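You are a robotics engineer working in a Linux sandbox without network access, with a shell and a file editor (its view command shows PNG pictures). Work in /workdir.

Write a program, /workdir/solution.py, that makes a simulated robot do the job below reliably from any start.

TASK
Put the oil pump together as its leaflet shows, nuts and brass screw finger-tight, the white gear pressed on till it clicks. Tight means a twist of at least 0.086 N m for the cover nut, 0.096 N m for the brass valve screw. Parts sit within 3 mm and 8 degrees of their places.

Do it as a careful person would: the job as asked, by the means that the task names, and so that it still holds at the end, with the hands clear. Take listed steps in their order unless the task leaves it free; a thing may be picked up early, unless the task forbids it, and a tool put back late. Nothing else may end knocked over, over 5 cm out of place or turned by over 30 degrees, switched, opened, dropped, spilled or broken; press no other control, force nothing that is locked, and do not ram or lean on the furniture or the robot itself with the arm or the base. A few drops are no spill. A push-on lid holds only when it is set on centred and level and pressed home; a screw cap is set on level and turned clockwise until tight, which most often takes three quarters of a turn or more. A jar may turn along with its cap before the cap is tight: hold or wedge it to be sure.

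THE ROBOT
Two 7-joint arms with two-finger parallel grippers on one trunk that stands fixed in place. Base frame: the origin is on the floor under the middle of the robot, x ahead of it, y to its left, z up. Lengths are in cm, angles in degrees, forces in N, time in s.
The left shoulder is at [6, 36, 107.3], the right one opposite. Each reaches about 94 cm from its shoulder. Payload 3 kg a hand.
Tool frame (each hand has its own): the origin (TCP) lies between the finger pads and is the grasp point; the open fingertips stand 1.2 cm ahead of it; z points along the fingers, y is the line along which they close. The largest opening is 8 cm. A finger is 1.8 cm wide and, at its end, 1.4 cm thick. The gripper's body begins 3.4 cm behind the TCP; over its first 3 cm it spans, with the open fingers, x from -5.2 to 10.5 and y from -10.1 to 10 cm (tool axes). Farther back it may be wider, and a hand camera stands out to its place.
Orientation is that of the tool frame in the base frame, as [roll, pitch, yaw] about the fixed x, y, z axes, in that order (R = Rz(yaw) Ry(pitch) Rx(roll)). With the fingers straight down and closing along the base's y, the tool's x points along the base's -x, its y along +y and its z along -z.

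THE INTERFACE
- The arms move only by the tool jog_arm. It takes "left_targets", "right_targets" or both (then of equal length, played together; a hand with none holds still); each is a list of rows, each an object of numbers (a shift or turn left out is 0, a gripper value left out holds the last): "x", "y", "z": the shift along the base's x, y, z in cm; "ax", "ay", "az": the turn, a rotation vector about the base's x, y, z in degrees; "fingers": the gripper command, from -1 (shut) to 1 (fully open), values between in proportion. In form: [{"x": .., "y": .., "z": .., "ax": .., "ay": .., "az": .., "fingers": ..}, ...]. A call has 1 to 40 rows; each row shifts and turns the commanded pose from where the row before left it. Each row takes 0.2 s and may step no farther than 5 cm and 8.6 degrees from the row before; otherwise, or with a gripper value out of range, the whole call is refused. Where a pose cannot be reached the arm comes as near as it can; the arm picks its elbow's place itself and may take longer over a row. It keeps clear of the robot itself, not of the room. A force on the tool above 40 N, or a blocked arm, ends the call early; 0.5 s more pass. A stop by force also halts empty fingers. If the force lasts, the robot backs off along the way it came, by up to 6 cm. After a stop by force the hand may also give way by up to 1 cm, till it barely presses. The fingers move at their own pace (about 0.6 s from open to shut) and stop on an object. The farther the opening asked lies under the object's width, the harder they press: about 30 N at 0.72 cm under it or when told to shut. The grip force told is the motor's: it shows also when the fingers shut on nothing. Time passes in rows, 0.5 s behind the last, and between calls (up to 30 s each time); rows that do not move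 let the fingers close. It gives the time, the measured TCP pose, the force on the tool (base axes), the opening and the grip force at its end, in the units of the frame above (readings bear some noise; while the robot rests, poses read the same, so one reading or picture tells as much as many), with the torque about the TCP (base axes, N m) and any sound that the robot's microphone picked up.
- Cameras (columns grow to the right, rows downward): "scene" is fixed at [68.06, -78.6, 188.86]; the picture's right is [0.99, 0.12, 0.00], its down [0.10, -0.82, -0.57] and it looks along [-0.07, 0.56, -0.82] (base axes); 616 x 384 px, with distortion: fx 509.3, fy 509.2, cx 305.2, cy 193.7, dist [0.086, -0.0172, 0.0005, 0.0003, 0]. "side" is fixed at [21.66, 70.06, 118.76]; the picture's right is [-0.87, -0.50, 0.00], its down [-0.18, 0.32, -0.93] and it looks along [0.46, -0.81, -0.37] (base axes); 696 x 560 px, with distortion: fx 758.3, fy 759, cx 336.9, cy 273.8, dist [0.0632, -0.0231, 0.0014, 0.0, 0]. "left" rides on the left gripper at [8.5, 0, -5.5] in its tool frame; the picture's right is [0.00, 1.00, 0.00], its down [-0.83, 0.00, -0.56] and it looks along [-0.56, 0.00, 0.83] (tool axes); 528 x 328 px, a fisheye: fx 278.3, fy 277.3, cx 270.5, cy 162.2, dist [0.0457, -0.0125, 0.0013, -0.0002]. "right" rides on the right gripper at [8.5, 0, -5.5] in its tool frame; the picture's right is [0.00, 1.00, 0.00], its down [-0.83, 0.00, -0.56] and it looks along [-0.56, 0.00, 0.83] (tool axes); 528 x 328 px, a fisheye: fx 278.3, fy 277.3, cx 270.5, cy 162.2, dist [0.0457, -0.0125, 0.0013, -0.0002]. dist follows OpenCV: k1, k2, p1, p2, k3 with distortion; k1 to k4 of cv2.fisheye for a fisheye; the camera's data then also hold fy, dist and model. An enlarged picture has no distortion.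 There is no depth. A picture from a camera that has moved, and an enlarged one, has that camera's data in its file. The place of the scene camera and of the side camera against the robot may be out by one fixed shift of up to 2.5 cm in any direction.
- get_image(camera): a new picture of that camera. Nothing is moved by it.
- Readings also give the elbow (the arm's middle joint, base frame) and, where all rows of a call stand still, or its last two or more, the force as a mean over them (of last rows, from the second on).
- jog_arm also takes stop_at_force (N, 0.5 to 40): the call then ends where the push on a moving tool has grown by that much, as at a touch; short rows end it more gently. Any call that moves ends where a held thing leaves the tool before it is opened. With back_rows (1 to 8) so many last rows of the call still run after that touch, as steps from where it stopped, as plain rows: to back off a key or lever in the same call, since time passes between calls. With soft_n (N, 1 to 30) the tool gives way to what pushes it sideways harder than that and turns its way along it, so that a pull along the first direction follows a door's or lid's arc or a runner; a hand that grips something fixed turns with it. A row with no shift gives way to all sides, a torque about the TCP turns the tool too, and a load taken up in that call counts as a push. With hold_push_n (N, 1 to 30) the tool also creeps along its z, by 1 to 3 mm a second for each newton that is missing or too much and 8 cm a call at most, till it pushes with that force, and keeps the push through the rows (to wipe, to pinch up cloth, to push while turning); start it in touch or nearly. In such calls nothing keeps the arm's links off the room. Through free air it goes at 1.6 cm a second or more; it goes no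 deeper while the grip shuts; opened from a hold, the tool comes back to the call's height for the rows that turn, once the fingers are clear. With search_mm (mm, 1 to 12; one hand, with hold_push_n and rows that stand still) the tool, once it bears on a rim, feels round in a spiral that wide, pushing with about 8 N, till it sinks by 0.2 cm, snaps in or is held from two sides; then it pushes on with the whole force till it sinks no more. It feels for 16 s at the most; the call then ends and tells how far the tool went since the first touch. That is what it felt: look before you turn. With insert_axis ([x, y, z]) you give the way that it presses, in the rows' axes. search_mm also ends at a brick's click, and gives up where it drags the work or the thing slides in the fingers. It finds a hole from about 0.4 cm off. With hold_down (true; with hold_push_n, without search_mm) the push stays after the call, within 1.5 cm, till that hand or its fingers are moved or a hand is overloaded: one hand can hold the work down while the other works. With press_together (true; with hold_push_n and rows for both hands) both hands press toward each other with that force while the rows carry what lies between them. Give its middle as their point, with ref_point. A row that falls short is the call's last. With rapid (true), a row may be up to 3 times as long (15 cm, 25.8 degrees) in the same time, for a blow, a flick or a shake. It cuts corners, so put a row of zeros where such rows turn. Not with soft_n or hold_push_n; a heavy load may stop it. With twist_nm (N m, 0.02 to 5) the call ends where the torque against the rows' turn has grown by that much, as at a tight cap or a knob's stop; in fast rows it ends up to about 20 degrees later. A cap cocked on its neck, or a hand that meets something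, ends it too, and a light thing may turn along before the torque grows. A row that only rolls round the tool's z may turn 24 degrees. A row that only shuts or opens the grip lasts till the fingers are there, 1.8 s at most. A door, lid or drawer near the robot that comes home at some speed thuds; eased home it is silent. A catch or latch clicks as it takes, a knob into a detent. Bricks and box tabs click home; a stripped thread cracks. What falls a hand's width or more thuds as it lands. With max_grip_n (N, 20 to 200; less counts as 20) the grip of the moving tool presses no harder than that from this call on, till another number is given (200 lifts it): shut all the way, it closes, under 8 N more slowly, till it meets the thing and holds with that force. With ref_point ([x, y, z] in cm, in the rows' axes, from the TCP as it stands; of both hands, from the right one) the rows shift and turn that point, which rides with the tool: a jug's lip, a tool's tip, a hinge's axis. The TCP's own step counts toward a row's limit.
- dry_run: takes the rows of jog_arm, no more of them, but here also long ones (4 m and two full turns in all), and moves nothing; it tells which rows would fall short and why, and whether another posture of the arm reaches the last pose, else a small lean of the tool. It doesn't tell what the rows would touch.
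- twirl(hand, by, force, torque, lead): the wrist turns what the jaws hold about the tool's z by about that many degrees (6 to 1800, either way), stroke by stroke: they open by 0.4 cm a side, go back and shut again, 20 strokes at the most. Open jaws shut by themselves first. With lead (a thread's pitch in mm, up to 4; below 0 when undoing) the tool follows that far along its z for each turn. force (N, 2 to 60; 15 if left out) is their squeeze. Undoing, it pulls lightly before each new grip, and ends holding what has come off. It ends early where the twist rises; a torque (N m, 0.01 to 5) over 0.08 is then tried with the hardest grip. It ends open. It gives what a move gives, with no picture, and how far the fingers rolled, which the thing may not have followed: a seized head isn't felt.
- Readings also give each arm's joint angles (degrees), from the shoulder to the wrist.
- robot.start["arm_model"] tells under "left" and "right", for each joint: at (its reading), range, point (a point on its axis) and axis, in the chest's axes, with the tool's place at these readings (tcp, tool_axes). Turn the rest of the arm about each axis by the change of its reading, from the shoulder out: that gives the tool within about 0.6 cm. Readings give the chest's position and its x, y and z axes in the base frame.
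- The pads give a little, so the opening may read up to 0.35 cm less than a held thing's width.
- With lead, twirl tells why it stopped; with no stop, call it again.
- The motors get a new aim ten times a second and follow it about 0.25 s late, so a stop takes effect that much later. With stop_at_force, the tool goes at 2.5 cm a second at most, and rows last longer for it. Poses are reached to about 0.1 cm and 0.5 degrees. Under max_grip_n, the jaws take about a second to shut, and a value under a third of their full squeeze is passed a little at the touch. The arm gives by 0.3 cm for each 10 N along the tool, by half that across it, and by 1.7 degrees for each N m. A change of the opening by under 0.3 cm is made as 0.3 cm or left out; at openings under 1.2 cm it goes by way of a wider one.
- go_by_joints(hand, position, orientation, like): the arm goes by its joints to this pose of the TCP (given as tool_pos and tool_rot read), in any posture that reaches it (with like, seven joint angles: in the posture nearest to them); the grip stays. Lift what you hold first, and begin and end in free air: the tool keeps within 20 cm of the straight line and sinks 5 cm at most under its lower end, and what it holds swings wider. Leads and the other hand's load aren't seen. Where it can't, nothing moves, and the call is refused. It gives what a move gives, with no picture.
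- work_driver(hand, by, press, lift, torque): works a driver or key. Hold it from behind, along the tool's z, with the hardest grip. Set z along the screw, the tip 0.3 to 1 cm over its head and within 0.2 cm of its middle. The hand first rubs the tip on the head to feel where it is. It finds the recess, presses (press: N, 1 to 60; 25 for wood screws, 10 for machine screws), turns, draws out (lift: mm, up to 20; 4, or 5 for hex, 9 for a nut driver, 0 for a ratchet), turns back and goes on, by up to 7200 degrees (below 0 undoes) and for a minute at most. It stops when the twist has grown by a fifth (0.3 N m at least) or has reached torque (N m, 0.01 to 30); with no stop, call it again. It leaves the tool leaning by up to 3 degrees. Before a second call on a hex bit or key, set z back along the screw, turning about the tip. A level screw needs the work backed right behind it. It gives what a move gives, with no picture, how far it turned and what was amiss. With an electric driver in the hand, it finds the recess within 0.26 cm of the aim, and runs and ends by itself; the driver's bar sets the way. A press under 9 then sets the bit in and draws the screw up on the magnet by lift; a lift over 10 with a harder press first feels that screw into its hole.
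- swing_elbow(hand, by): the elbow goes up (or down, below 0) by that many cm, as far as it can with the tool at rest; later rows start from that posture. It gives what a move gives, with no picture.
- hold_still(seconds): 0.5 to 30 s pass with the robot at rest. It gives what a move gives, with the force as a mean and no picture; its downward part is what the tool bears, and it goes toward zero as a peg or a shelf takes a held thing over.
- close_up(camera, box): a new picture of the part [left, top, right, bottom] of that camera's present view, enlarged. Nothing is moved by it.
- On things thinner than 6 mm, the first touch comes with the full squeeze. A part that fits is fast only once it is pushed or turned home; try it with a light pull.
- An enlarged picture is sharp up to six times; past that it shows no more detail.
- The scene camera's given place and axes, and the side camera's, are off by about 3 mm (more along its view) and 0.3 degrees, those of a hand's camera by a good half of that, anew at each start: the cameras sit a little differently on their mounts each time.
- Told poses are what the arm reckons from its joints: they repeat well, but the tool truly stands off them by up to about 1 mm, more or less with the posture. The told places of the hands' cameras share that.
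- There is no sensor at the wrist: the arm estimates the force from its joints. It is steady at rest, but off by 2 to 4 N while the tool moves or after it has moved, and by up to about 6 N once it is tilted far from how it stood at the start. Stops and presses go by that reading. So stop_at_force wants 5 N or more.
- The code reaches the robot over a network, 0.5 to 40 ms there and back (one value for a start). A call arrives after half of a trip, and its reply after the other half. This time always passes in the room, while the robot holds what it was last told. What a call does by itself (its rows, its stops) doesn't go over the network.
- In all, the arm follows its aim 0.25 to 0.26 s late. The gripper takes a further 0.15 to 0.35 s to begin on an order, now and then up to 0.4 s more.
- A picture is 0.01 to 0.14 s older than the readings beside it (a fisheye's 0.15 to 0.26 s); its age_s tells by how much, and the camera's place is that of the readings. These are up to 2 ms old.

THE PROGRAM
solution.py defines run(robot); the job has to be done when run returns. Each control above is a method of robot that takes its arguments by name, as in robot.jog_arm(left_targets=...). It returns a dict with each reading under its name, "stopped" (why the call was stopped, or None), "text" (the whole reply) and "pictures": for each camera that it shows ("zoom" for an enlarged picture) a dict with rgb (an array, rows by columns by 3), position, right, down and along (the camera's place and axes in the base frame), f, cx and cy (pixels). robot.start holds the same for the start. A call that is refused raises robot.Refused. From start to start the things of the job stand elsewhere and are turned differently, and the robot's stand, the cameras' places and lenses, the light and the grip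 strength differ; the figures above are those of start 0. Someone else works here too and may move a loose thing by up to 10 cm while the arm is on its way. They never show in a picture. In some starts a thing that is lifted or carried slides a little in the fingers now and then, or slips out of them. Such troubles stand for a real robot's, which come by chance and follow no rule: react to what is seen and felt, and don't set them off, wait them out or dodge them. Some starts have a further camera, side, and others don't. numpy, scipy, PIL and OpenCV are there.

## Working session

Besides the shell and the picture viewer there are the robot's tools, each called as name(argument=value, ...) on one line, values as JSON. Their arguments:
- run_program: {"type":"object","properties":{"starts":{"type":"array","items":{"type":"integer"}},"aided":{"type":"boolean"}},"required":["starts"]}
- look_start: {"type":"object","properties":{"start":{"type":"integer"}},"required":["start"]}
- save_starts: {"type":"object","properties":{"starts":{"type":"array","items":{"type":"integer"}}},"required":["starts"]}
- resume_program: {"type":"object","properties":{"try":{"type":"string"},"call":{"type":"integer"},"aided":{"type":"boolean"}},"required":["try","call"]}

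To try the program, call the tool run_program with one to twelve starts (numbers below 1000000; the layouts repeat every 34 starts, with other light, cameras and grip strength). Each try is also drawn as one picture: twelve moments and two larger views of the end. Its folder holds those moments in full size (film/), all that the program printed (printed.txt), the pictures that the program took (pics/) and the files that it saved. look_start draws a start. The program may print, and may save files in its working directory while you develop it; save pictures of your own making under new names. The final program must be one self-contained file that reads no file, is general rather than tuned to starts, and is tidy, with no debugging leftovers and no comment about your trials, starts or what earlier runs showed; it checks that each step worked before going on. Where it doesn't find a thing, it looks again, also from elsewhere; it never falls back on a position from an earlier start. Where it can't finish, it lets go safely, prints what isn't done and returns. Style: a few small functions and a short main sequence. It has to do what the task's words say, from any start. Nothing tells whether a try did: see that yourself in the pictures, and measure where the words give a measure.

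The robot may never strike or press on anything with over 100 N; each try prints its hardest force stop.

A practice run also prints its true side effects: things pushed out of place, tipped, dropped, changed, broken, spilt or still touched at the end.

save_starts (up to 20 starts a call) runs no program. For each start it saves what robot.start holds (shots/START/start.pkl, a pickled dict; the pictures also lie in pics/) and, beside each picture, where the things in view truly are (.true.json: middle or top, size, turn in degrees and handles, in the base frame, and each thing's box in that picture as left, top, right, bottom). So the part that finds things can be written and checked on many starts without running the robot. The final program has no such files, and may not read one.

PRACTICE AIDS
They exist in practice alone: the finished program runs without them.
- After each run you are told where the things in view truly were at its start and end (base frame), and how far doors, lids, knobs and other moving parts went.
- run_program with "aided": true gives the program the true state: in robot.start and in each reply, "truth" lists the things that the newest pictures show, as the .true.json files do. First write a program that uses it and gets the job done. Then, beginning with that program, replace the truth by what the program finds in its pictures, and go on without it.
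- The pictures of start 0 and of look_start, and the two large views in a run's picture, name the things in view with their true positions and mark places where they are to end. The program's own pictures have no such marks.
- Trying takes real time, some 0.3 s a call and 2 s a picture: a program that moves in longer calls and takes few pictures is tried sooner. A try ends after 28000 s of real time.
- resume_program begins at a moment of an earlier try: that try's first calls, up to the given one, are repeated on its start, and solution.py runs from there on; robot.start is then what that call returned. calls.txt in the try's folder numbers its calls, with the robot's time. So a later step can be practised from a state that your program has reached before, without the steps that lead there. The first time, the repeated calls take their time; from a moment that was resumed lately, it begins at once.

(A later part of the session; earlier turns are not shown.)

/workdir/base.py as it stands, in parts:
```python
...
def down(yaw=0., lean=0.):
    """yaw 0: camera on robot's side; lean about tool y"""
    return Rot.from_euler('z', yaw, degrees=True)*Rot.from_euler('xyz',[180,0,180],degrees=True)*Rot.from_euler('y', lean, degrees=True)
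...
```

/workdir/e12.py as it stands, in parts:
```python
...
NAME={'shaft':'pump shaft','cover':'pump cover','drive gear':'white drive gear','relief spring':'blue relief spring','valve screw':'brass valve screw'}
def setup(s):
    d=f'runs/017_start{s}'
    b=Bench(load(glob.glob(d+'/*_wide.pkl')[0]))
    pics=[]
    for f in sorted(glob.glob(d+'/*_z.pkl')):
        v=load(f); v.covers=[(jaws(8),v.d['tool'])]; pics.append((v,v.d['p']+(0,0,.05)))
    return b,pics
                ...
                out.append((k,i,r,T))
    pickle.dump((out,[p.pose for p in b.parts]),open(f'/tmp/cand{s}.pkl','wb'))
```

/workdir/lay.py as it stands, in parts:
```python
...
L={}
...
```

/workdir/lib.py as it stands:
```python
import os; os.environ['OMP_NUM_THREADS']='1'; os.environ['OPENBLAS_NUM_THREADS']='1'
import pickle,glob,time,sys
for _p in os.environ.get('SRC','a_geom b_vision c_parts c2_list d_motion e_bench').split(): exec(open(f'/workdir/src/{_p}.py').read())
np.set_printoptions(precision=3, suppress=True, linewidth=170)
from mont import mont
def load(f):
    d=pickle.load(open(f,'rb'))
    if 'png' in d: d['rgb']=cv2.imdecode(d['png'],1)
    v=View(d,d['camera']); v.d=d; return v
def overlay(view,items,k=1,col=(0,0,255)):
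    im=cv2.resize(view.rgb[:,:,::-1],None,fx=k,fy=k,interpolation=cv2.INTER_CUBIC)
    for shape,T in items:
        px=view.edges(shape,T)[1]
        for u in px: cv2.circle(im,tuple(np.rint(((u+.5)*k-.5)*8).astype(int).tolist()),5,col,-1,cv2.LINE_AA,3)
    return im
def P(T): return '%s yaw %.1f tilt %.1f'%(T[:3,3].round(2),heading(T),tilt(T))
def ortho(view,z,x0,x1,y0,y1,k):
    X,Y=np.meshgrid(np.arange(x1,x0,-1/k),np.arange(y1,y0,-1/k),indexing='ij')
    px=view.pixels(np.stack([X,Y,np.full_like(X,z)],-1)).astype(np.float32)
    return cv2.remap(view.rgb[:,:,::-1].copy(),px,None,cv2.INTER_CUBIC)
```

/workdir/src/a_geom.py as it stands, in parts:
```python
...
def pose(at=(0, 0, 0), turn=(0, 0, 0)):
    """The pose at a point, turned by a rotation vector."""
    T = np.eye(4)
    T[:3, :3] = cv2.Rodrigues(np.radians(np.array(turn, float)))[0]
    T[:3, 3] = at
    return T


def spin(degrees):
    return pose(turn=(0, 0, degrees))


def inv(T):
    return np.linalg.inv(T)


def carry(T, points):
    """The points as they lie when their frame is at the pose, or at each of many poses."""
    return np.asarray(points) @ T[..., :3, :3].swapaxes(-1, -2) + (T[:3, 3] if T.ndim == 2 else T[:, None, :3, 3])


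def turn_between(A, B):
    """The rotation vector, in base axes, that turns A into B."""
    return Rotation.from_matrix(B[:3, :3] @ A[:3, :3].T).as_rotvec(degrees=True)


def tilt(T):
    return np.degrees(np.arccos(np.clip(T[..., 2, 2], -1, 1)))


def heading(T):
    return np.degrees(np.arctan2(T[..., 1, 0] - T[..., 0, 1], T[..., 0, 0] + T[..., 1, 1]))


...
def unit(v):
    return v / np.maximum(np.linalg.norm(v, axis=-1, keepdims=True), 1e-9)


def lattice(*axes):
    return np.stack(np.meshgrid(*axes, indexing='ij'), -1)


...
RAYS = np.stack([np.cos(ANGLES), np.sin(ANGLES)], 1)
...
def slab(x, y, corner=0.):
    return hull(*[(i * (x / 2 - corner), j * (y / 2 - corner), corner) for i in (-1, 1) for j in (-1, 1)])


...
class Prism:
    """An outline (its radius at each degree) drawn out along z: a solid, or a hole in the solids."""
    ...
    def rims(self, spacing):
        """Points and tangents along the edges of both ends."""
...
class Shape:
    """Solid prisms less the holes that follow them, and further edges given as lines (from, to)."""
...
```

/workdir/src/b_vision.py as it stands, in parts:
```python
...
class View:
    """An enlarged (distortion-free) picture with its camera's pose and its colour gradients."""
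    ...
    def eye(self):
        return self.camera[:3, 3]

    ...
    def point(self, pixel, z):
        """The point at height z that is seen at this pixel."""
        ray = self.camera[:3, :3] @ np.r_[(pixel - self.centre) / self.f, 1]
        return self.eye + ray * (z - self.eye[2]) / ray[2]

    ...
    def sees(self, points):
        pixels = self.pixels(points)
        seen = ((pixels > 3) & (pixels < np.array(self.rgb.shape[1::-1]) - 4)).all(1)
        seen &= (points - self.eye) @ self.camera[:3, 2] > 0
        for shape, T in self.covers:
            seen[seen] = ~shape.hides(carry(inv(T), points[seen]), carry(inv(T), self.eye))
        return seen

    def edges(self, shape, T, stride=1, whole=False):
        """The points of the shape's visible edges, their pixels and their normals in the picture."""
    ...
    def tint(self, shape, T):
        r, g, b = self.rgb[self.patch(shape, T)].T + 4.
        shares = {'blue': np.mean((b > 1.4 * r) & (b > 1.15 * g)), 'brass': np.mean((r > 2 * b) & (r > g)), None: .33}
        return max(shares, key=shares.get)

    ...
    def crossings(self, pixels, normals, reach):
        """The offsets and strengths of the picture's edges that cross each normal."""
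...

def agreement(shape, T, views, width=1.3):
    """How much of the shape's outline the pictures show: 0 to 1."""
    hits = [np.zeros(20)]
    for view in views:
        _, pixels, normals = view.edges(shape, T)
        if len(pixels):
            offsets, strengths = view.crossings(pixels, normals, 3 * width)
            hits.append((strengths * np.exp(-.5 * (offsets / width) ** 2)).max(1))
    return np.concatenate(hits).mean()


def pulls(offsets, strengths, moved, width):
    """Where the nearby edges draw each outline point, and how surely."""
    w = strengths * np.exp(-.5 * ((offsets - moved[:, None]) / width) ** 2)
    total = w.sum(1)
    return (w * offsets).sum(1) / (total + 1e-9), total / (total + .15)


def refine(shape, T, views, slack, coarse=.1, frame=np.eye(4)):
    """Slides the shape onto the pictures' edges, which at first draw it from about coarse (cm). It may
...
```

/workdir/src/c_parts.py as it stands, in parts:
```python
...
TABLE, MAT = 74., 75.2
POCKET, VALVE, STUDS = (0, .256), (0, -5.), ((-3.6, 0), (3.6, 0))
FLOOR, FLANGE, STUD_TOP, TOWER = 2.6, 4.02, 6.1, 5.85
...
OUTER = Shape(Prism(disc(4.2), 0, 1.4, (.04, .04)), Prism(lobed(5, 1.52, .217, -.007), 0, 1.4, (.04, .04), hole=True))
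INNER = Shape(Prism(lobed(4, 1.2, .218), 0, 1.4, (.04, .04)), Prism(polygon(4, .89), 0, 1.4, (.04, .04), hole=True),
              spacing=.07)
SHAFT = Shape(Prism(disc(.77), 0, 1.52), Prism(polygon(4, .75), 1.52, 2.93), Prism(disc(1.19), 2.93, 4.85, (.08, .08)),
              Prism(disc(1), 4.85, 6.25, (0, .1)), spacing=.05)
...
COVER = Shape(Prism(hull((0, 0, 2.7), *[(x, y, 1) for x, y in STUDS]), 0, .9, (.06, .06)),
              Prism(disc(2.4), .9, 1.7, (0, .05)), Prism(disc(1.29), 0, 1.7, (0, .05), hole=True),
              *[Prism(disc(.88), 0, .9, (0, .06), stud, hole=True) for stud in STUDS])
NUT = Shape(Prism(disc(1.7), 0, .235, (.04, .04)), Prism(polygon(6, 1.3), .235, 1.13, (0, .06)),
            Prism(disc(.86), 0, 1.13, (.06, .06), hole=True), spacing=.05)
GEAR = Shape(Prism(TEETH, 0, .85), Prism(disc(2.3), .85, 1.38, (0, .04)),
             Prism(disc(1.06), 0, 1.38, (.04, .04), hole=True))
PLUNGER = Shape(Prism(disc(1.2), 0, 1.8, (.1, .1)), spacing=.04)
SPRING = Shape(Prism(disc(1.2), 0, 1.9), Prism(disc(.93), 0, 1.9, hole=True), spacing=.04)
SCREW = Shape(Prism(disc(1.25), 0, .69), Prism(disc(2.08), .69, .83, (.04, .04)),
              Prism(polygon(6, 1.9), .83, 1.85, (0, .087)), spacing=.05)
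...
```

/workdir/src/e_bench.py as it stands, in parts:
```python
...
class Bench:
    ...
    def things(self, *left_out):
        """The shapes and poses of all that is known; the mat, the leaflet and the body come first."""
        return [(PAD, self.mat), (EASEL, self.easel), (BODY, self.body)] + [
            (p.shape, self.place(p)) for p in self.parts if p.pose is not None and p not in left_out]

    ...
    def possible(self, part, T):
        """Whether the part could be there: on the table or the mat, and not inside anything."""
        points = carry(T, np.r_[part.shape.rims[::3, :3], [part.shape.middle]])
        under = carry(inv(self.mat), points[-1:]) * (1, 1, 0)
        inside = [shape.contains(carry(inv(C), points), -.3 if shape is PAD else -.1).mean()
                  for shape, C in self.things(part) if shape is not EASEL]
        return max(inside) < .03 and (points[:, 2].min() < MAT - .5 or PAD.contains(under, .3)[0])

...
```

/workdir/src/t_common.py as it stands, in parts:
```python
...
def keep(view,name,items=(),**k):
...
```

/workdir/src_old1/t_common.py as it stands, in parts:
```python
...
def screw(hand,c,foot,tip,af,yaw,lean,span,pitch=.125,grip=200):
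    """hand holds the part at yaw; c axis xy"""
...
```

```bash
cd /workdir && cat > e13.py <<'EOF'
from e12 import *
def bal(shape,T,view,c,width=1.3,bins=4):
    _, pixels, normals = view.edges(shape, T)
    if len(pixels)<5: return 0
    offsets, strengths = view.crossings(pixels, normals, 3 * width)
    hit=(strengths * np.exp(-.5 * (offsets / width) ** 2)).max(1)
    alike=((normals@normals.T)**8).mean(1)
    w=1/(alike+c)
    return (w*hit).sum()/w.sum()*len(hit)/(len(hit)+20)
def rests(b,shape,T):
    # how far the middle is outside the hull of the points that touch
    pts=carry(inv(b.mat)@T,shape.rims[:,:3]); mid=carry(inv(b.mat)@T,shape.middle)
    out=np.maximum(np.abs(pts[:,0])-10,np.abs(pts[:,1])-31)
    gap=np.minimum(pts[:,2]+1.2,np.hypot(out.clip(0),pts[:,2].clip(0)))
    near=pts[gap<gap.min().clip(0)+.12]
    touch_mat=np.hypot(out.clip(0),pts[:,2].clip(0)).min()
    h=cv2.convexHull(np.float32(near[:,:2]))
    return -cv2.pointPolygonTest(h,tuple(mid[:2].tolist()),True), out.min()<.3 and out.max()>-.1
for s in map(int,sys.argv[1:]):
    b,pics=setup(s); out,poses=pickle.load(open(f'/tmp/cand{s}.pkl','rb'))
    for p,T in zip(b.parts,poses): p.pose=T
    R={}
    for k,i,r,T in out:
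        p=b.parts[k]; view=pics[i][0]; view.covers[1:]=b.things(); shape=p.shape
        shown = view.sees(view.edges(shape, T, whole=True)[0]).mean()
        if shown > .45 and view.tint(shape, T) == p.tint and b.possible(p, T):
            e=min(np.linalg.norm(carry(T,shape.middle)-t['centre']) for t in LY.L[s] if t['name']==NAME.get(p.name,p.name))
            R.setdefault((p.name,e<1.5),[]).append((bal(shape,T,view,.02)-.1*(1-shown),agreement(shape,T,[view])-.1*(1-shown),tilt(T),e,r,*rests(b,shape,T)))
    for k,v in sorted(R.items()):
        v=np.array(sorted(v)[::-1]); keep=[0]
        for j in range(len(v)):
            if all(abs(v[j,2]-v[q,2])>8 or abs(v[j,3]-v[q,3])>.5 for q in keep): keep.append(j)
        print(s,k,' | '.join('%.2f(%.2f) t%.0f e%.1f #%d r%.2f %d'%tuple(x) for x in v[keep[:3]]))
EOF
(python3 e13.py 0 1 7 14 18 29 > o1 2>&1 & python3 e13.py 23 24 30 31 32 > o2 2>&1; wait; cat o1 o2)
```

```text
Traceback (most recent call last):
  File "/workdir/e13.py", line 27, in <module>
    e=min(np.linalg.norm(carry(T,shape.middle)-t['centre']) for t in LY.L[s] if t['name']==NAME.get(p.name,p.name))
ValueError: min() iterable argument is empty
Traceback (most recent call last):
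  File "/workdir/e13.py", line 27, in <module>
    e=min(np.linalg.norm(carry(T,shape.middle)-t['centre']) for t in LY.L[s] if t['name']==NAME.get(p.name,p.name))
ValueError: min() iterable argument is empty
```

```bash
cd /workdir && sed -i "s/e=min(np.linalg.norm(carry(T,shape.middle)-t\['centre'\]) for t in LY.L\[s\] if t\['name'\]==NAME.get(p.name,p.name))/e=min([99]+[np.linalg.norm(carry(T,shape.middle)-t['centre']) for t in LY.L[s] if t['name']==NAME.get(p.name,p.name)])/" e13.py && (python3 e13.py 0 1 7 14 18 29 > o1 2>&1 & python3 e13.py 23 24 30 31 32 > o2 2>&1; wait; cat o1 o2)
```

```text
0 ('cover nut', np.False_) 0.49(0.47) t74 e2.7 #1 r0.10 0 | 0.44(0.44) t103 e1.6 #3 r-0.12 1 | 0.37(0.41) t109 e3.8 #3 r-0.24 0
0 ('cover nut', np.True_) 0.60(0.61) t101 e0.1 #8 r-0.42 1 | 0.44(0.44) t101 e1.5 #9 r0.46 1 | 0.27(0.28) t150 e0.2 #14 r0.07 1
0 ('shaft holder', False) 0.57(0.56) t92 e99.0 #3 r-0.45 0 | 0.47(0.67) t129 e99.0 #19 r0.32 1 | 0.43(0.73) t52 e99.0 #3 r0.33 1
1 ('drive gear', np.False_) 0.53(0.68) t91 e34.8 #5 r-0.11 0 | 0.45(0.59) t80 e21.3 #2 r0.07 1 | 0.45(0.66) t96 e67.1 #0 r0.09 0
1 ('drive gear', np.True_) 0.78(0.77) t15 e0.1 #2 r-1.32 1 | 0.60(0.59) t164 e0.4 #6 r0.42 1 | 0.30(0.30) t151 e0.1 #16 r1.92 1
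1 ('shaft holder', False) 0.75(0.72) t107 e99.0 #0 r0.06 0 | 0.70(0.70) t75 e99.0 #6 r0.13 0 | 0.57(0.44) t84 e99.0 #4 r-0.36 0
7 ('inner rotor', np.True_) 0.73(0.74) t90 e0.1 #14 r-0.69 0 | 0.27(0.20) t58 e0.5 #4 r0.07 0 | 0.27(0.27) t40 e0.5 #18 r0.40 1
7 ('shaft holder', False) 0.74(0.71) t108 e99.0 #2 r0.06 0 | 0.69(0.69) t74 e99.0 #10 r0.13 0 | 0.53(0.47) t84 e99.0 #4 r-0.38 0
14 ('drive gear', np.False_) 0.49(0.59) t88 e31.7 #1 r-0.23 0 | 0.47(0.59) t95 e33.3 #7 r0.06 0 | 0.44(0.61) t86 e20.5 #4 r-0.34 0
14 ('drive gear', np.True_) 0.79(0.79) t18 e0.1 #4 r-1.55 1 | 0.64(0.64) t161 e0.5 #14 r0.43 1 | 0.25(0.24) t153 e0.5 #10 r-0.19 1
14 ('outer rotor', np.False_) 0.56(0.52) t72 e67.5 #10 r-0.00 0 | 0.55(0.51) t91 e29.7 #11 r-0.59 0 | 0.52(0.40) t73 e54.2 #14 r0.02 0
14 ('outer rotor', np.True_) 0.62(0.64) t19 e0.0 #16 r-1.33 1
14 ('shaft holder', False) 0.76(0.73) t107 e99.0 #0 r0.06 0 | 0.67(0.66) t74 e99.0 #6 r0.13 0 | 0.60(0.50) t96 e99.0 #10 r-0.36 0
18 ('cover', np.False_) 0.45(0.55) t90 e35.1 #3 r1.87 1 | 0.45(0.51) t90 e33.9 #9 r1.16 1 | 0.44(0.45) t90 e31.6 #19 r0.82 1
18 ('cover', np.True_) 0.66(0.67) t11 e0.1 #16 r-1.53 1 | 0.54(0.57) t166 e0.5 #6 r0.31 1 | 0.48(0.51) t176 e0.7 #4 r-1.14 1
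18 ('shaft holder', False) 0.74(0.70) t108 e99.0 #2 r0.06 0 | 0.71(0.69) t74 e99.0 #6 r0.13 0 | 0.60(0.51) t96 e99.0 #12 r-0.36 0
29 ('outer rotor', np.False_) 0.58(0.52) t72 e65.7 #16 r-0.00 0 | 0.57(0.52) t74 e8.5 #16 r0.05 0 | 0.49(0.42) t73 e50.9 #10 r0.02 0
29 ('outer rotor', np.True_) 0.74(0.74) t30 e0.1 #14 r-0.91 1 | 0.29(0.33) t91 e1.2 #10 r-0.69 1 | 0.26(0.26) t2 e0.7 #8 r-1.53 1
29 ('shaft holder', False) 0.75(0.73) t106 e99.0 #4 r0.09 0 | 0.61(0.50) t73 e99.0 #8 r0.11 0 | 0.55(0.47) t84 e99.0 #4 r-0.38 0
23 ('inner rotor', np.True_) 0.60(0.58) t90 e0.2 #2 r-0.70 0 | 0.38(0.42) t77 e0.5 #18 r0.43 1
23 ('shaft holder', False) 0.74(0.71) t108 e99.0 #0 r0.06 0 | 0.69(0.70) t75 e99.0 #10 r0.16 0 | 0.59(0.46) t84 e99.0 #8 r-0.34 0
24 ('drive gear', np.False_) 0.53(0.64) t92 e32.4 #5 r-0.08 1 | 0.44(0.51) t96 e34.5 #7 r0.10 0 | 0.42(0.53) t108 e8.9 #2 r0.57 0
24 ('drive gear', np.True_) 0.78(0.77) t15 e0.0 #14 r-1.06 1 | 0.64(0.63) t165 e0.4 #2 r0.42 1 | 0.33(0.33) t151 e0.1 #8 r1.92 1
24 ('relief plunger', np.False_) 0.56(0.59) t14 e33.9 #3 r-0.21 0 | 0.45(0.43) t35 e34.0 #9 r-0.03 0 | 0.44(0.42) t46 e34.1 #13 r0.16 0
24 ('relief plunger', np.True_) 0.70(0.71) t90 e0.0 #6 r-0.35 1 | 0.49(0.45) t80 e0.2 #14 r0.69 1 | 0.29(0.30) t104 e0.4 #10 r-0.34 1
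24 ('shaft holder', False) 0.76(0.73) t108 e99.0 #0 r0.05 0 | 0.73(0.71) t75 e99.0 #6 r0.14 0 | 0.60(0.48) t96 e99.0 #18 r-0.38 0
30 ('cover nut', np.False_) 0.47(0.46) t107 e17.8 #7 r-0.25 0 | 0.40(0.67) t52 e11.9 #11 r-0.04 1 | 0.39(0.50) t52 e38.7 #19 r-0.03 1
30 ('cover nut', np.True_) 0.41(0.48) t99 e0.1 #10 r-0.29 0
30 ('shaft holder', False) 0.74(0.70) t108 e99.0 #2 r0.05 0 | 0.67(0.64) t73 e99.0 #4 r0.10 0 | 0.61(0.48) t96 e99.0 #18 r-0.33 0
31 ('cover nut', np.False_) 0.36(0.39) t118 e3.9 #19 r0.13 0 | 0.35(0.42) t73 e32.7 #0 r0.08 0 | 0.35(0.39) t108 e6.5 #13 r-0.24 0
31 ('cover nut', np.True_) 0.48(0.51) t103 e0.1 #4 r-0.23 0
31 ('shaft holder', False) 0.63(0.61) t106 e99.0 #14 r0.10 0 | 0.58(0.61) t74 e99.0 #2 r0.13 0 | 0.51(0.41) t85 e99.0 #8 r-0.40 0
32 ('inner rotor', np.False_) 0.34(0.44) t89 e1.7 #11 r0.68 1 | 0.22(0.25) t95 e2.3 #5 r0.54 1
32 ('inner rotor', np.True_) 0.82(0.82) t45 e0.1 #18 r-0.23 1 | 0.32(0.21) t70 e0.6 #2 r0.20 1 | 0.25(0.24) t90 e0.5 #10 r-0.37 1
32 ('shaft holder', False) 0.75(0.72) t108 e99.0 #2 r0.06 0 | 0.71(0.68) t75 e99.0 #8 r0.14 0 | 0.55(0.47) t96 e99.0 #16 r-0.37 0
```

```bash
cd /workdir && cp -r src src_old2 && python3 - <<'EOF'
import re
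p='src/b_vision.py'; s=open(p).read()
a=s.index('def agreement'); b=s.index('def pulls')
s=s[:a]+'''def agreement(shape, T, view):
    """How much of the shape's outline the picture shows, with all directions counting alike: 0 to 1."""
    _, pixels, normals = view.edges(shape, T)
    if len(pixels) < 5:
        return 0
    offsets, strengths = view.crossings(pixels, normals, 4)
    hits = (strengths * np.exp(-.5 * (offsets / 1.3) ** 2)).max(1)
    direction = (np.degrees(np.arctan2(*normals.T)) // 30).astype(int) % 6
    weights = 1 / (np.bincount(direction)[direction] + .03 * len(hits))
    return np.average(hits, weights=weights) * len(hits) / (len(hits) + 20)


'''+s[b:]
open(p,'w').write(s)
p='src/a_geom.py'; s=open(p).read()
s=s.replace('''def inv(T):''','''def raised(T, by):
    return pose((0, 0, by)) @ T


def inv(T):''')
s=s.replace('''def tilt(T):''','''def apart(A, B):
    """How far two poses differ, in cm; twenty degrees count as one."""
    return np.linalg.norm(A[:3, 3] - B[:3, 3]) + np.linalg.norm(turn_between(A, B)) / 20


def tilt(T):''')
open(p,'w').write(s)
EOF
cat > src/c2_list.py <<'EOF'


@dataclass(eq=False)
class Part:
    name: str
    shape: Shape
    period: int                # the turn after which it looks the same; 0 if round
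    seat: tuple                # where its foot belongs, in the body's frame
    key: int                   # its heading there, where that matters
    mouth: float               # the height at which its foot first meets the body
    entered: float             # the height of its foot when it has been put in
    holds: tuple               # how far down on it the fingertips may reach and its width there, the best first
    flats: int = 0             # the turn from one pair of faces to the next; 0 if it is held by a round part
    waist: float = .7          # where it is held when it lies on its side
    grip: int = 200
    pitch: float = 0
    two_way: bool = False      # either end may be up; such parts drop home by themselves
    tint: str = None
    pose: np.ndarray = None    # as last seen; once fitted, in the body's frame
    view: View = None          # the picture that it was last seen in
    fitted: bool = False


def leaflet():
    """The parts in the order of the leaflet's steps."""
    relief = dict(key=None, mouth=TOWER, entered=TOWER - .8, holds=((1, 1.2), (1.35, 1.2)), waist=.9, grip=20)
    return [
        Part('outer rotor', OUTER, 72, (*POCKET, FLOOR), -90, FLANGE, FLANGE - .45, ((.65, 4.2),), two_way=True),
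        Part('inner rotor', INNER, 90, (0, 0, FLOOR), 0, FLANGE, FLANGE - .45, ((.65, 2.3),), 90, two_way=True,
             tint='brass'),
        Part('shaft', SHAFT, 90, (0, 0, 1.2), 0, FLANGE, 1.2, ((5.1, 1),), waist=5.5),
        Part('cover', COVER, 180, (0, 0, FLANGE), 0, SHAFT_TOP, FLANGE, ((1.02, 2.4),)),
        *[Part('cover nut', NUT, 60, (*stud, 4.92), None, STUD_TOP, 5.6, ((.35, 1.3),), 60, .2, pitch=.125)
          for stud in STUDS],
        Part('drive gear', GEAR, 15, (0, 0, 6.2), None, SHAFT_TOP, 6.33, ((.25, 5), (.95, 2.3))),
        Part('relief plunger', PLUNGER, 0, (*VALVE, 1.4), **relief, two_way=True),
        Part('relief spring', SPRING, 0, (*VALVE, 3.2), **relief, two_way=True, tint='blue'),
        Part('valve screw', SCREW, 60, (*VALVE, 5.16), None, TOWER, 5.73, ((.98, 1.9), (1.3, 1.9)), 60, 1.2, 22, .125,
             tint='brass')]
EOF
sed -i 's/^FLOOR, FLANGE, STUD_TOP, TOWER = .*/FLOOR, FLANGE, TOWER, STUD_TOP, SHAFT_TOP = 2.6, 4.02, 5.85, 6.1, 7.45/' src/c_parts.py
cat > src/d_motion.py <<'EOF'


# ---------------------------------------------------------------- the hands

DOWN = pose(turn=(0, 180, 0))
CAMERA = np.array([[0, -.827, -.5622, 8.5], [1, 0, 0, 0], [0, -.5622, .827, -5.52], [0, 0, 0, 1]])
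TIP = 1.15
FINGER_LINES = np.array([((.66, .15, 1.125), (.66, 1.3, 1.125)), ((.87, .95, -.5), (.87, .95, .65)),
                         ((-.8, .83, -.58), (.8, .83, -.58)), ((-.87, .1, -.57), (-.87, .7, -.57)),
                         ((.87, 1.435, -.5), (.87, 1.435, .65))])


class Trouble(Exception):
    """A step did not go as it should."""


def tool_at(point, yaw, lean=0):
    """The tool pointing down. At yaw 0 its camera is on the robot's side; lean tips the fingers away from it."""
    return pose(point) @ spin(yaw) @ DOWN @ pose(turn=(0, -lean, 0))


def viewpoint(eye, yaw=0, lean=-5):
    """The tool's pose that has its camera at the eye."""
    return tool_at(eye, yaw, lean) @ pose(-CAMERA[:3, 3])


def glide(A, B, step):
    """Tool poses from A (left out) to B, a step apart, whose yaw never goes round by the back."""
    def numbers(T):
        yaw = heading(T @ DOWN)
        return np.r_[T[:3, 3], turn_between(spin(yaw) @ DOWN, T), yaw]
    start, change = numbers(A), numbers(B) - numbers(A)
    count = int(max(np.linalg.norm(change[:3]) / step, (np.linalg.norm(change[3:6]) + abs(change[6])) / 8)) + 1
    return [pose(n[:3], n[3:6]) @ spin(n[6]) @ DOWN for n in np.linspace(start, start + change, count + 1)[1:]]


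def jaws(width):
    """The fingers at this opening and the palm, as far as they hide things from the hand's camera."""
    return Shape(*[Prism(slab(1.8, thick), z0, z1, at=(0, side * (width + thick) / 2)) for side in (1, -1)
                   for thick, z0, z1 in ((1.45, -.6, TIP), (2.1, -2, -.6), (2.8, -3.4, -2))],
                 Prism(slab(4.2, 20), -5, -3.3), spacing=.5)


class Hand:
    def __init__(self, robot, side):
        self.robot, self.side, self.sign = robot, side, 1 if side == 'left' else -1
        self.rest()
        self.aim, self.mount = self.pose, CAMERA
        self.lens = robot.get_image(camera=side)['pictures'][side]
        self.home = tool_at((42, 45 * self.sign, 105), 0)

    def take(self, reply):
        at, angles, self.width = (reply[f'{self.side}_{name}'] for name in ('tool_pos', 'tool_rot', 'gripper_width'))
        self.pose = pose(at, Rotation.from_euler('xyz', angles, True).as_rotvec(True))
        self.reply = reply

    def spare(self, tools):
        """By how much the arm could stretch beyond these poses; below zero also where the wrist can't turn so."""
        out = tools[..., :3, 3] - 20.7 * tools[..., :3, 2] - (6, 36 * self.sign, 107.3)
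        along = (out * tools[..., :3, 2]).sum(-1)
        spare = 71.9 - np.hypot(along, np.sqrt((out ** 2).sum(-1) - along ** 2) - 8.8)
        yaw = heading(tools @ DOWN)
        roll = self.sign * (yaw - np.degrees(np.arctan2(out[..., 1], out[..., 0])))
        return np.where((roll > -170) & (roll < 108) & (np.abs(yaw) < 170), spare, -9)

    def jog(self, rows, **options):
        self.take(self.robot.jog_arm(**{self.side + '_targets': rows}, **options))
        return not self.reply['stopped']

    def rest(self):
        self.take(self.robot.hold_still(seconds=.5))

    def move(self, *stops, step=3, free=True, **options):
        """Goes by way of the stops and tells whether nothing stopped it. In free air it starts from where it is
        and comes to rest; in touch it starts from where it was told to be."""
        path = [self.pose if free else self.aim]
        for stop in stops:
            path += glide(path[-1], stop, step)
        path += path[-1:] * 2 * free
        rows = [dict(zip(('x', 'y', 'z', 'ax', 'ay', 'az'), np.r_[B[:3, 3] - A[:3, 3], turn_between(A, B)].tolist()))
                for A, B in zip(path, path[1:])]
        done = all(self.jog(rows[first:first + 40], **options) for first in range(0, len(rows), 40))
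        self.aim = path[-1] if done else self.pose
        return done

    def go(self, *stops, step=3, **options):
        """A move that nothing should stop."""
        if not self.move(*stops, step=step, **options):
            raise Trouble(f'the {self.side} hand was stopped: {self.reply["stopped"]}')

    def settle(self, goal, step=1):
        """Goes to a nearby pose exactly."""
        for _ in range(4):
            if apart(self.pose, goal) > .03:
                self.go(goal, step=step)
        self.aim = self.pose
        if apart(self.pose, goal) > .3:
            raise Trouble(f'the {self.side} hand falls short of its goal')

    def fingers(self, opening, **options):
        self.jog([{'fingers': min(opening, 8) / 4 - 1}], **options)

    def look(self, point, radius, covers=()):
        """An enlarged picture of what lies within the radius of the point."""
        camera, lens = self.pose @ self.mount, self.lens
        p = carry(inv(camera), point)
        off = np.arctan2(np.hypot(*p[:2]), p[2])
        middle = (lens['cx'], lens['cy']) + lens['f'] * off * (1 + lens['dist'][0] * off ** 2) * unit(p[:2])
        half = max(lens['f'] * radius / np.linalg.norm(p), 44)
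        size = np.array(lens['rgb'].shape[1::-1])
        box = np.r_[(middle - half).clip(0, size - 30), (middle + half).clip(30, size)].astype(int).tolist()
        picture = self.robot.close_up(camera=self.side, box=box)['pictures']['zoom']
        return View(picture, camera, [(jaws(self.width), self.pose), *covers])

    def calibrate(self):
        """Finds how the camera really sits, from where it sees the open fingers."""
        views = [self.look(carry(self.pose, (0, side * 4.7, .3)), 2.2) for side in (-1, 1)]
        lines = [(line + (0, self.width / 2, 0)) * (1, side, 1) for line in FINGER_LINES for side in (1, -1)]
        for view in views:
            view.covers = []
        seen = refine(Shape(lines=lines, spacing=.03), self.pose, views, (.25, .25, .25, .2, .2, .2), .2, self.pose)
        self.mount = inv(seen) @ self.pose @ self.mount
EOF
cat > src/f_plan.py <<'EOF'


# ---------------------------------------------------------------- choosing grasps that leave room for the hand

PLAY = .7    # how much wider than a part the fingers open
PALM = np.array([(x, y, z) for x, z in ((-2.2, -3.4), (0, -3.4), (2.2, -3.4), (-3.2, -7), (3.2, -7))
                 for y in range(-10, 11, 2)] +
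                [(x, y, z) for x, z in ((-5.2, -4.2), (-5.2, -7.7), (4.2, -4.4), (6.2, -4.4), (8.2, -4.4), (10.5, -6.3))
                 for y in np.linspace(-4.5, 4.5, 6)] +
                [(*5.5 * ray, z) for ray in RAYS[::30] for z in range(-13, -30, -4)])


def finger_points(width):
    """Points on the fingers, from where they hold that width to where they have let it go."""
    layers = (TIP, .66, 1.4), (.65, .88, 1.44), (-.6, .88, 1.44), (-1.6, .9, 2.1), (-2.6, 1, 2.7)
    return np.array([(x, side * y, z) for z, half, thick in layers for x in np.linspace(-half, half, 4)
                     for y in np.linspace(width / 2, (width + PLAY) / 2 + thick, 4) for side in (1, -1)])


class Relief:
    """How high things stand at each place on the bench, also with margins of 1, 4 and 10 mm round them."""

    def __init__(self, things):
        self.origin = things[0][1][:2, 3] - (40, 70)
        heights = np.full((800, 1400), TABLE, np.float32)
        blocks = [carry(T, np.concatenate([np.c_[p.outline, np.full(360, z)] for z in (p.z0, p.z1)]))
                  for shape, T in things for p in shape.prisms if not p.hole]
        for block in sorted(blocks, key=lambda block: block[:, 2].max()):
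            cv2.fillConvexPoly(heights, cv2.convexHull(np.stack(self.cells(block)[::-1], 1)), block[:, 2].max())
        self.heights = {mm: cv2.dilate(heights, cv2.getStructuringElement(cv2.MORPH_ELLIPSE, (2 * mm + 1,) * 2))
                        for mm in (1, 4, 10)}
        self.room = cv2.distanceTransform(np.uint8(np.abs(heights - MAT) < .3), cv2.DIST_L2, 3) / 10

    def cells(self, points):
        return tuple(np.int32((points[..., k] - self.origin[k]) * 10 + .5).clip(0, n - 1)
                     for k, n in enumerate((800, 1400)))

    def gap(self, points, mm):
        """How far the lowest of each set of points is above what stands there."""
        return (points[..., 2] - self.heights[mm][self.cells(points)]).min(-1)


def grip(hold, yaw, lean, offset=0, roll=0):
    """The tool's pose in the frame of a standing part, with the lowest edge of the fingertips at the hold."""
    height = hold + .66 * abs(np.sin(np.radians(lean))) + 2 * abs(np.sin(np.radians(roll)))
    return tool_at((0, 0, height), yaw, lean) @ pose(turn=(roll, 0, 0)) @ pose((offset, 0, -TIP))


def grasps(part):
    """Groups of tool poses in the part's frame, each with its width between the fingers and a cost for each pose."""
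    ways = list(product(range(part.flats // 2, 360, part.flats or 10), range(-40, 41, 5), (0, -.35, .35)))
    for rank, (hold, width) in enumerate(part.holds):
        yield np.array([grip(hold, *way) for way in ways]), width, 2 * rank + 4 * np.abs(ways)[:, 2]
    if tilt(part.pose) > 35:
        across, _, along = np.ptp(part.shape.box, axis=0)
        ways = list(product(range(0, 360, 15), range(-180, 180, 10), (.15, .4, .7), (0, -.4, .4)))
        yield (np.array([tool_at((0, 0, part.waist), a, lean) @ pose((x, 0, z - TIP)) for a, lean, z, x in ways]),
               across, 5 + np.abs(ways)[:, 2:] @ (-4, 4))
        if along < 3:
            yield np.array([pose(part.shape.middle) @ spin(a) @ pose((0, 0, 0), (90, 0, 0)) @ pose((0, 0, -.7))
                            for a in range(0, 360, 10)]), along, np.full(36, 6.)


@dataclass
class Plan:
    cost: float = np.inf
    hand: Hand = None
    grasp: np.ndarray = None   # the tool's pose in the part's frame
    width: float = 0
    goal: np.ndarray = None    # the part's pose: at its seat in the body's frame, or set down on the mat
    direct: bool = False       # the goal is the seat


class Planner:
    """Weighs ways to handle one part. With whim, it strays from the best ones, so that a new try differs."""

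    def __init__(self, bench, part, hands, whim=0):
        self.bench, self.part, self.hands, self.whim = bench, part, hands, whim
        self.relief = Relief(bench.things(part))

    def effort(self, tools, width):
        """For each hand, the cost of each of these poses; infinite where it has no room or can't reach."""
        fingers, gap = carry(tools, finger_points(width)), self.relief.gap
        cost = tilt(tools @ DOWN) / 10 + np.abs(heading(tools @ DOWN)) / 60 + 3 * (gap(fingers, 4) < .1)
        cost[(gap(fingers, 1) < .1) | (gap(carry(tools, PALM), 10) < .4)] = np.inf
        spare = np.array([hand.spare(tools) for hand in self.hands])
        return cost + np.where(spare > .7, 6 / (1 + spare.clip(0)), np.inf) + self.whim * np.random.rand(*spare.shape)

    def seats(self, tools, width):
        """The ways to put the part in: the grasps that they suit, the part's poses, and the costs."""
        part = self.part
        for angle in range(0, 360, 10) if part.key is None else range(part.key, part.key + 360, part.period):
            seat = pose(part.seat) @ spin(angle)
            entered = self.bench.body @ raised(seat, part.entered - part.seat[2])
            costs = [self.effort(entered @ spin(-turn) @ tools, width) for turn in ((0, 30) if part.pitch else (0,))]
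            yield np.arange(len(tools)), np.tile(seat, (len(tools), 1, 1)), np.max(costs, 0)

    def free_places(self):
        """The two places on each half of the mat where the part has the most room."""
        places = []
        for side, rows in product((1, -1), ((10, 13, 16), (19, 22, 25))):
            points = carry(self.bench.mat, lattice((-6, -4, -2, 0), np.array(rows) * side, 0).reshape(-1, 3))
            room = self.relief.room[self.relief.cells(points)]
            if room.max() > self.part.shape.size / 2 + 1:
                places.append(points[room.argmax()])
        return places

    def rests(self, tools, width):
        """The ways to set the part down: upright if it can be, else lying with its top toward the robot."""
        shape = self.part.shape
        for place, yaw, lean in product(self.free_places(), range(-135, 136, 45), range(-45, 36, 10)):
            poses = tool_at((0, 0, 0), yaw, lean) @ inv(tools)
            off = np.minimum(tilt(poses), 180 - tilt(poses)) if self.part.two_way else tilt(poses)
            which = np.flatnonzero((off < 21) | (np.abs(off - 90) < 16))
            if len(which):
                poses, off = poses[which], off[which]
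                poses[:, :3, 3] += place - carry(poses, [shape.middle])[:, 0]
                poses[:, 2, 3] += MAT - carry(poses, shape.rims[::4, :3])[..., 2].min(1)
                lying = 40 + np.abs(off - 90) / 5 + 10 * poses[:, 0, 2]
                yield which, poses, self.effort(poses @ tools[which], width) + np.where(off < 21, off / 4, lying)

    def cheapest(self, groups, direct):
        best = Plan()
        for tools, width, costs in groups:
            for which, goals, more in (self.seats if direct else self.rests)(tools, width):
                total = costs[:, which] + more
                h, k = np.unravel_index(total.argmin(), total.shape)
                if total[h, k] < best.cost:
                    best = Plan(total[h, k], self.hands[h], tools[which[k]], width, goals[k], direct)
        return best

    def fetch(self):
        """A grasp that takes the part to its seat or, failing that, to a better place on the mat."""
        groups = []
        for tools, width, costs in grasps(self.part):
            costs = costs + self.effort(self.part.pose @ tools, width)
            usable = np.isfinite(costs).any(0)
            if usable.any() and width + PLAY < 8:
                groups.append((tools[usable], width, costs[:, usable]))
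        for direct in (True, False):
            plan = self.cheapest(groups, direct)
            if plan.hand:
                return plan
        raise Trouble(f'there is no way to take the {self.part.name}')

    def strokes(self):
        """A hand, its grasp (at yaw 0) and the yaws between which it can turn a nut or screw."""
        yaws, best = np.arange(165, -166, -5), (np.inf,)
        turns = pose(carry(self.bench.body, self.part.seat)) @ np.array([spin(yaw) for yaw in yaws])
        for (rank, (hold, width)), lean, roll in product(enumerate(self.part.holds), range(-10, 46, 5), range(-9, 10, 3)):
            grasp = grip(hold, 0, lean, 0, roll)
            costs = self.effort(turns @ grasp, width) + rank + abs(roll)
            for span in (60, 120):
                worst = np.lib.stride_tricks.sliding_window_view(costs, span // 5 + 1, 1).max(2) + 300 / span
                h, k = np.unravel_index(worst.argmin(), worst.shape)
                if worst[h, k] < best[0]:
                    best = worst[h, k], self.hands[h], grasp, yaws[k], yaws[k] - span
        if len(best) == 1:
            raise Trouble(f'there is no room to turn the {self.part.name}')
        return best[1:]
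EOF
python3 -c "
import lay,json
print(json.dumps(lay.L[14],indent=None)[:2600])
"
```

```text
[{"name": "outer rotor", "centre": [79.4, 20.1, 75.3], "size": [4.2, 4.2, 1.4], "yaw": 75.0, "tilt": 19, "foot_top_z": [73.8, 76.8], "box": [213, 225, 237, 242]}, {"name": "inner rotor", "centre": [69.5, 12.3, 75.9], "size": [2.8, 2.8, 1.4], "yaw": -54.0, "tilt": 0, "foot_top_z": [75.2, 76.6], "box": [160, 183, 177, 201]}, {"name": "pump shaft", "centre": [72.0, 21.5, 78.3], "size": [1.2, 1.2, 6.2], "yaw": -90.0, "tilt": 0, "foot_top_z": [75.2, 81.4], "box": [220, 204, 231, 233]}, {"name": "pump cover", "centre": [71.9, -23.3, 76.0], "size": [5.5, 9.3, 1.7], "yaw": 163.0, "tilt": 0, "foot_top_z": [75.2, 76.9], "box": [4, 182, 38, 206]}, {"name": "relief plunger", "centre": [73.6, 29.9, 74.9], "size": [1.2, 1.2, 1.8], "yaw": -26.0, "tilt": 0, "foot_top_z": [74.0, 75.8], "box": [278, 202, 287, 215]}, {"name": "blue relief spring", "centre": [78.6, 26.8, 74.9], "size": [1.2, 1.2, 1.9], "yaw": -114.0, "tilt": 0, "foot_top_z": [74.0, 75.9], "box": [259, 223, 267, 236]}, {"name": "cover nut", "centre": [61.6, -17.3, 75.7], "size": [1.7, 1.7, 1.1], "yaw": -30.0, "tilt": 0, "foot_top_z": [75.2, 76.3], "box": [11, 145, 21, 156]}, {"name": "cover nut", "centre": [74.3, -31.3, 75.7], "size": [1.7, 1.7, 1.1], "yaw": 70.0, "tilt": 0, "foot_top_z": [75.2, 76.3], "box": [0, 196, 8, 205]}, {"name": "white drive gear", "centre": [61.9, -37.7, 75.4], "size": [5.0, 5.0, 1.4], "yaw": -103.0, "tilt": 18, "foot_top_z": [73.8, 77.0], "box": [-40, 141, -26, 164]}, {"name": "brass valve screw", "centre": [64.0, 16.6, 76.1], "size": [2.2, 1.9, 1.9], "yaw": 81.0, "tilt": 0, "foot_top_z": [75.2, 77.1], "box": [180, 156, 196, 173]}, {"name": "oil pump body", "centre": [70.7, -5.0, 78.2], "size": [14.6, 11.2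, 6.1], "yaw": -90.0, "tilt": 0, "foot_top_z": [75.2, 81.3], "box": [40, 166, 127, 238]}]
```

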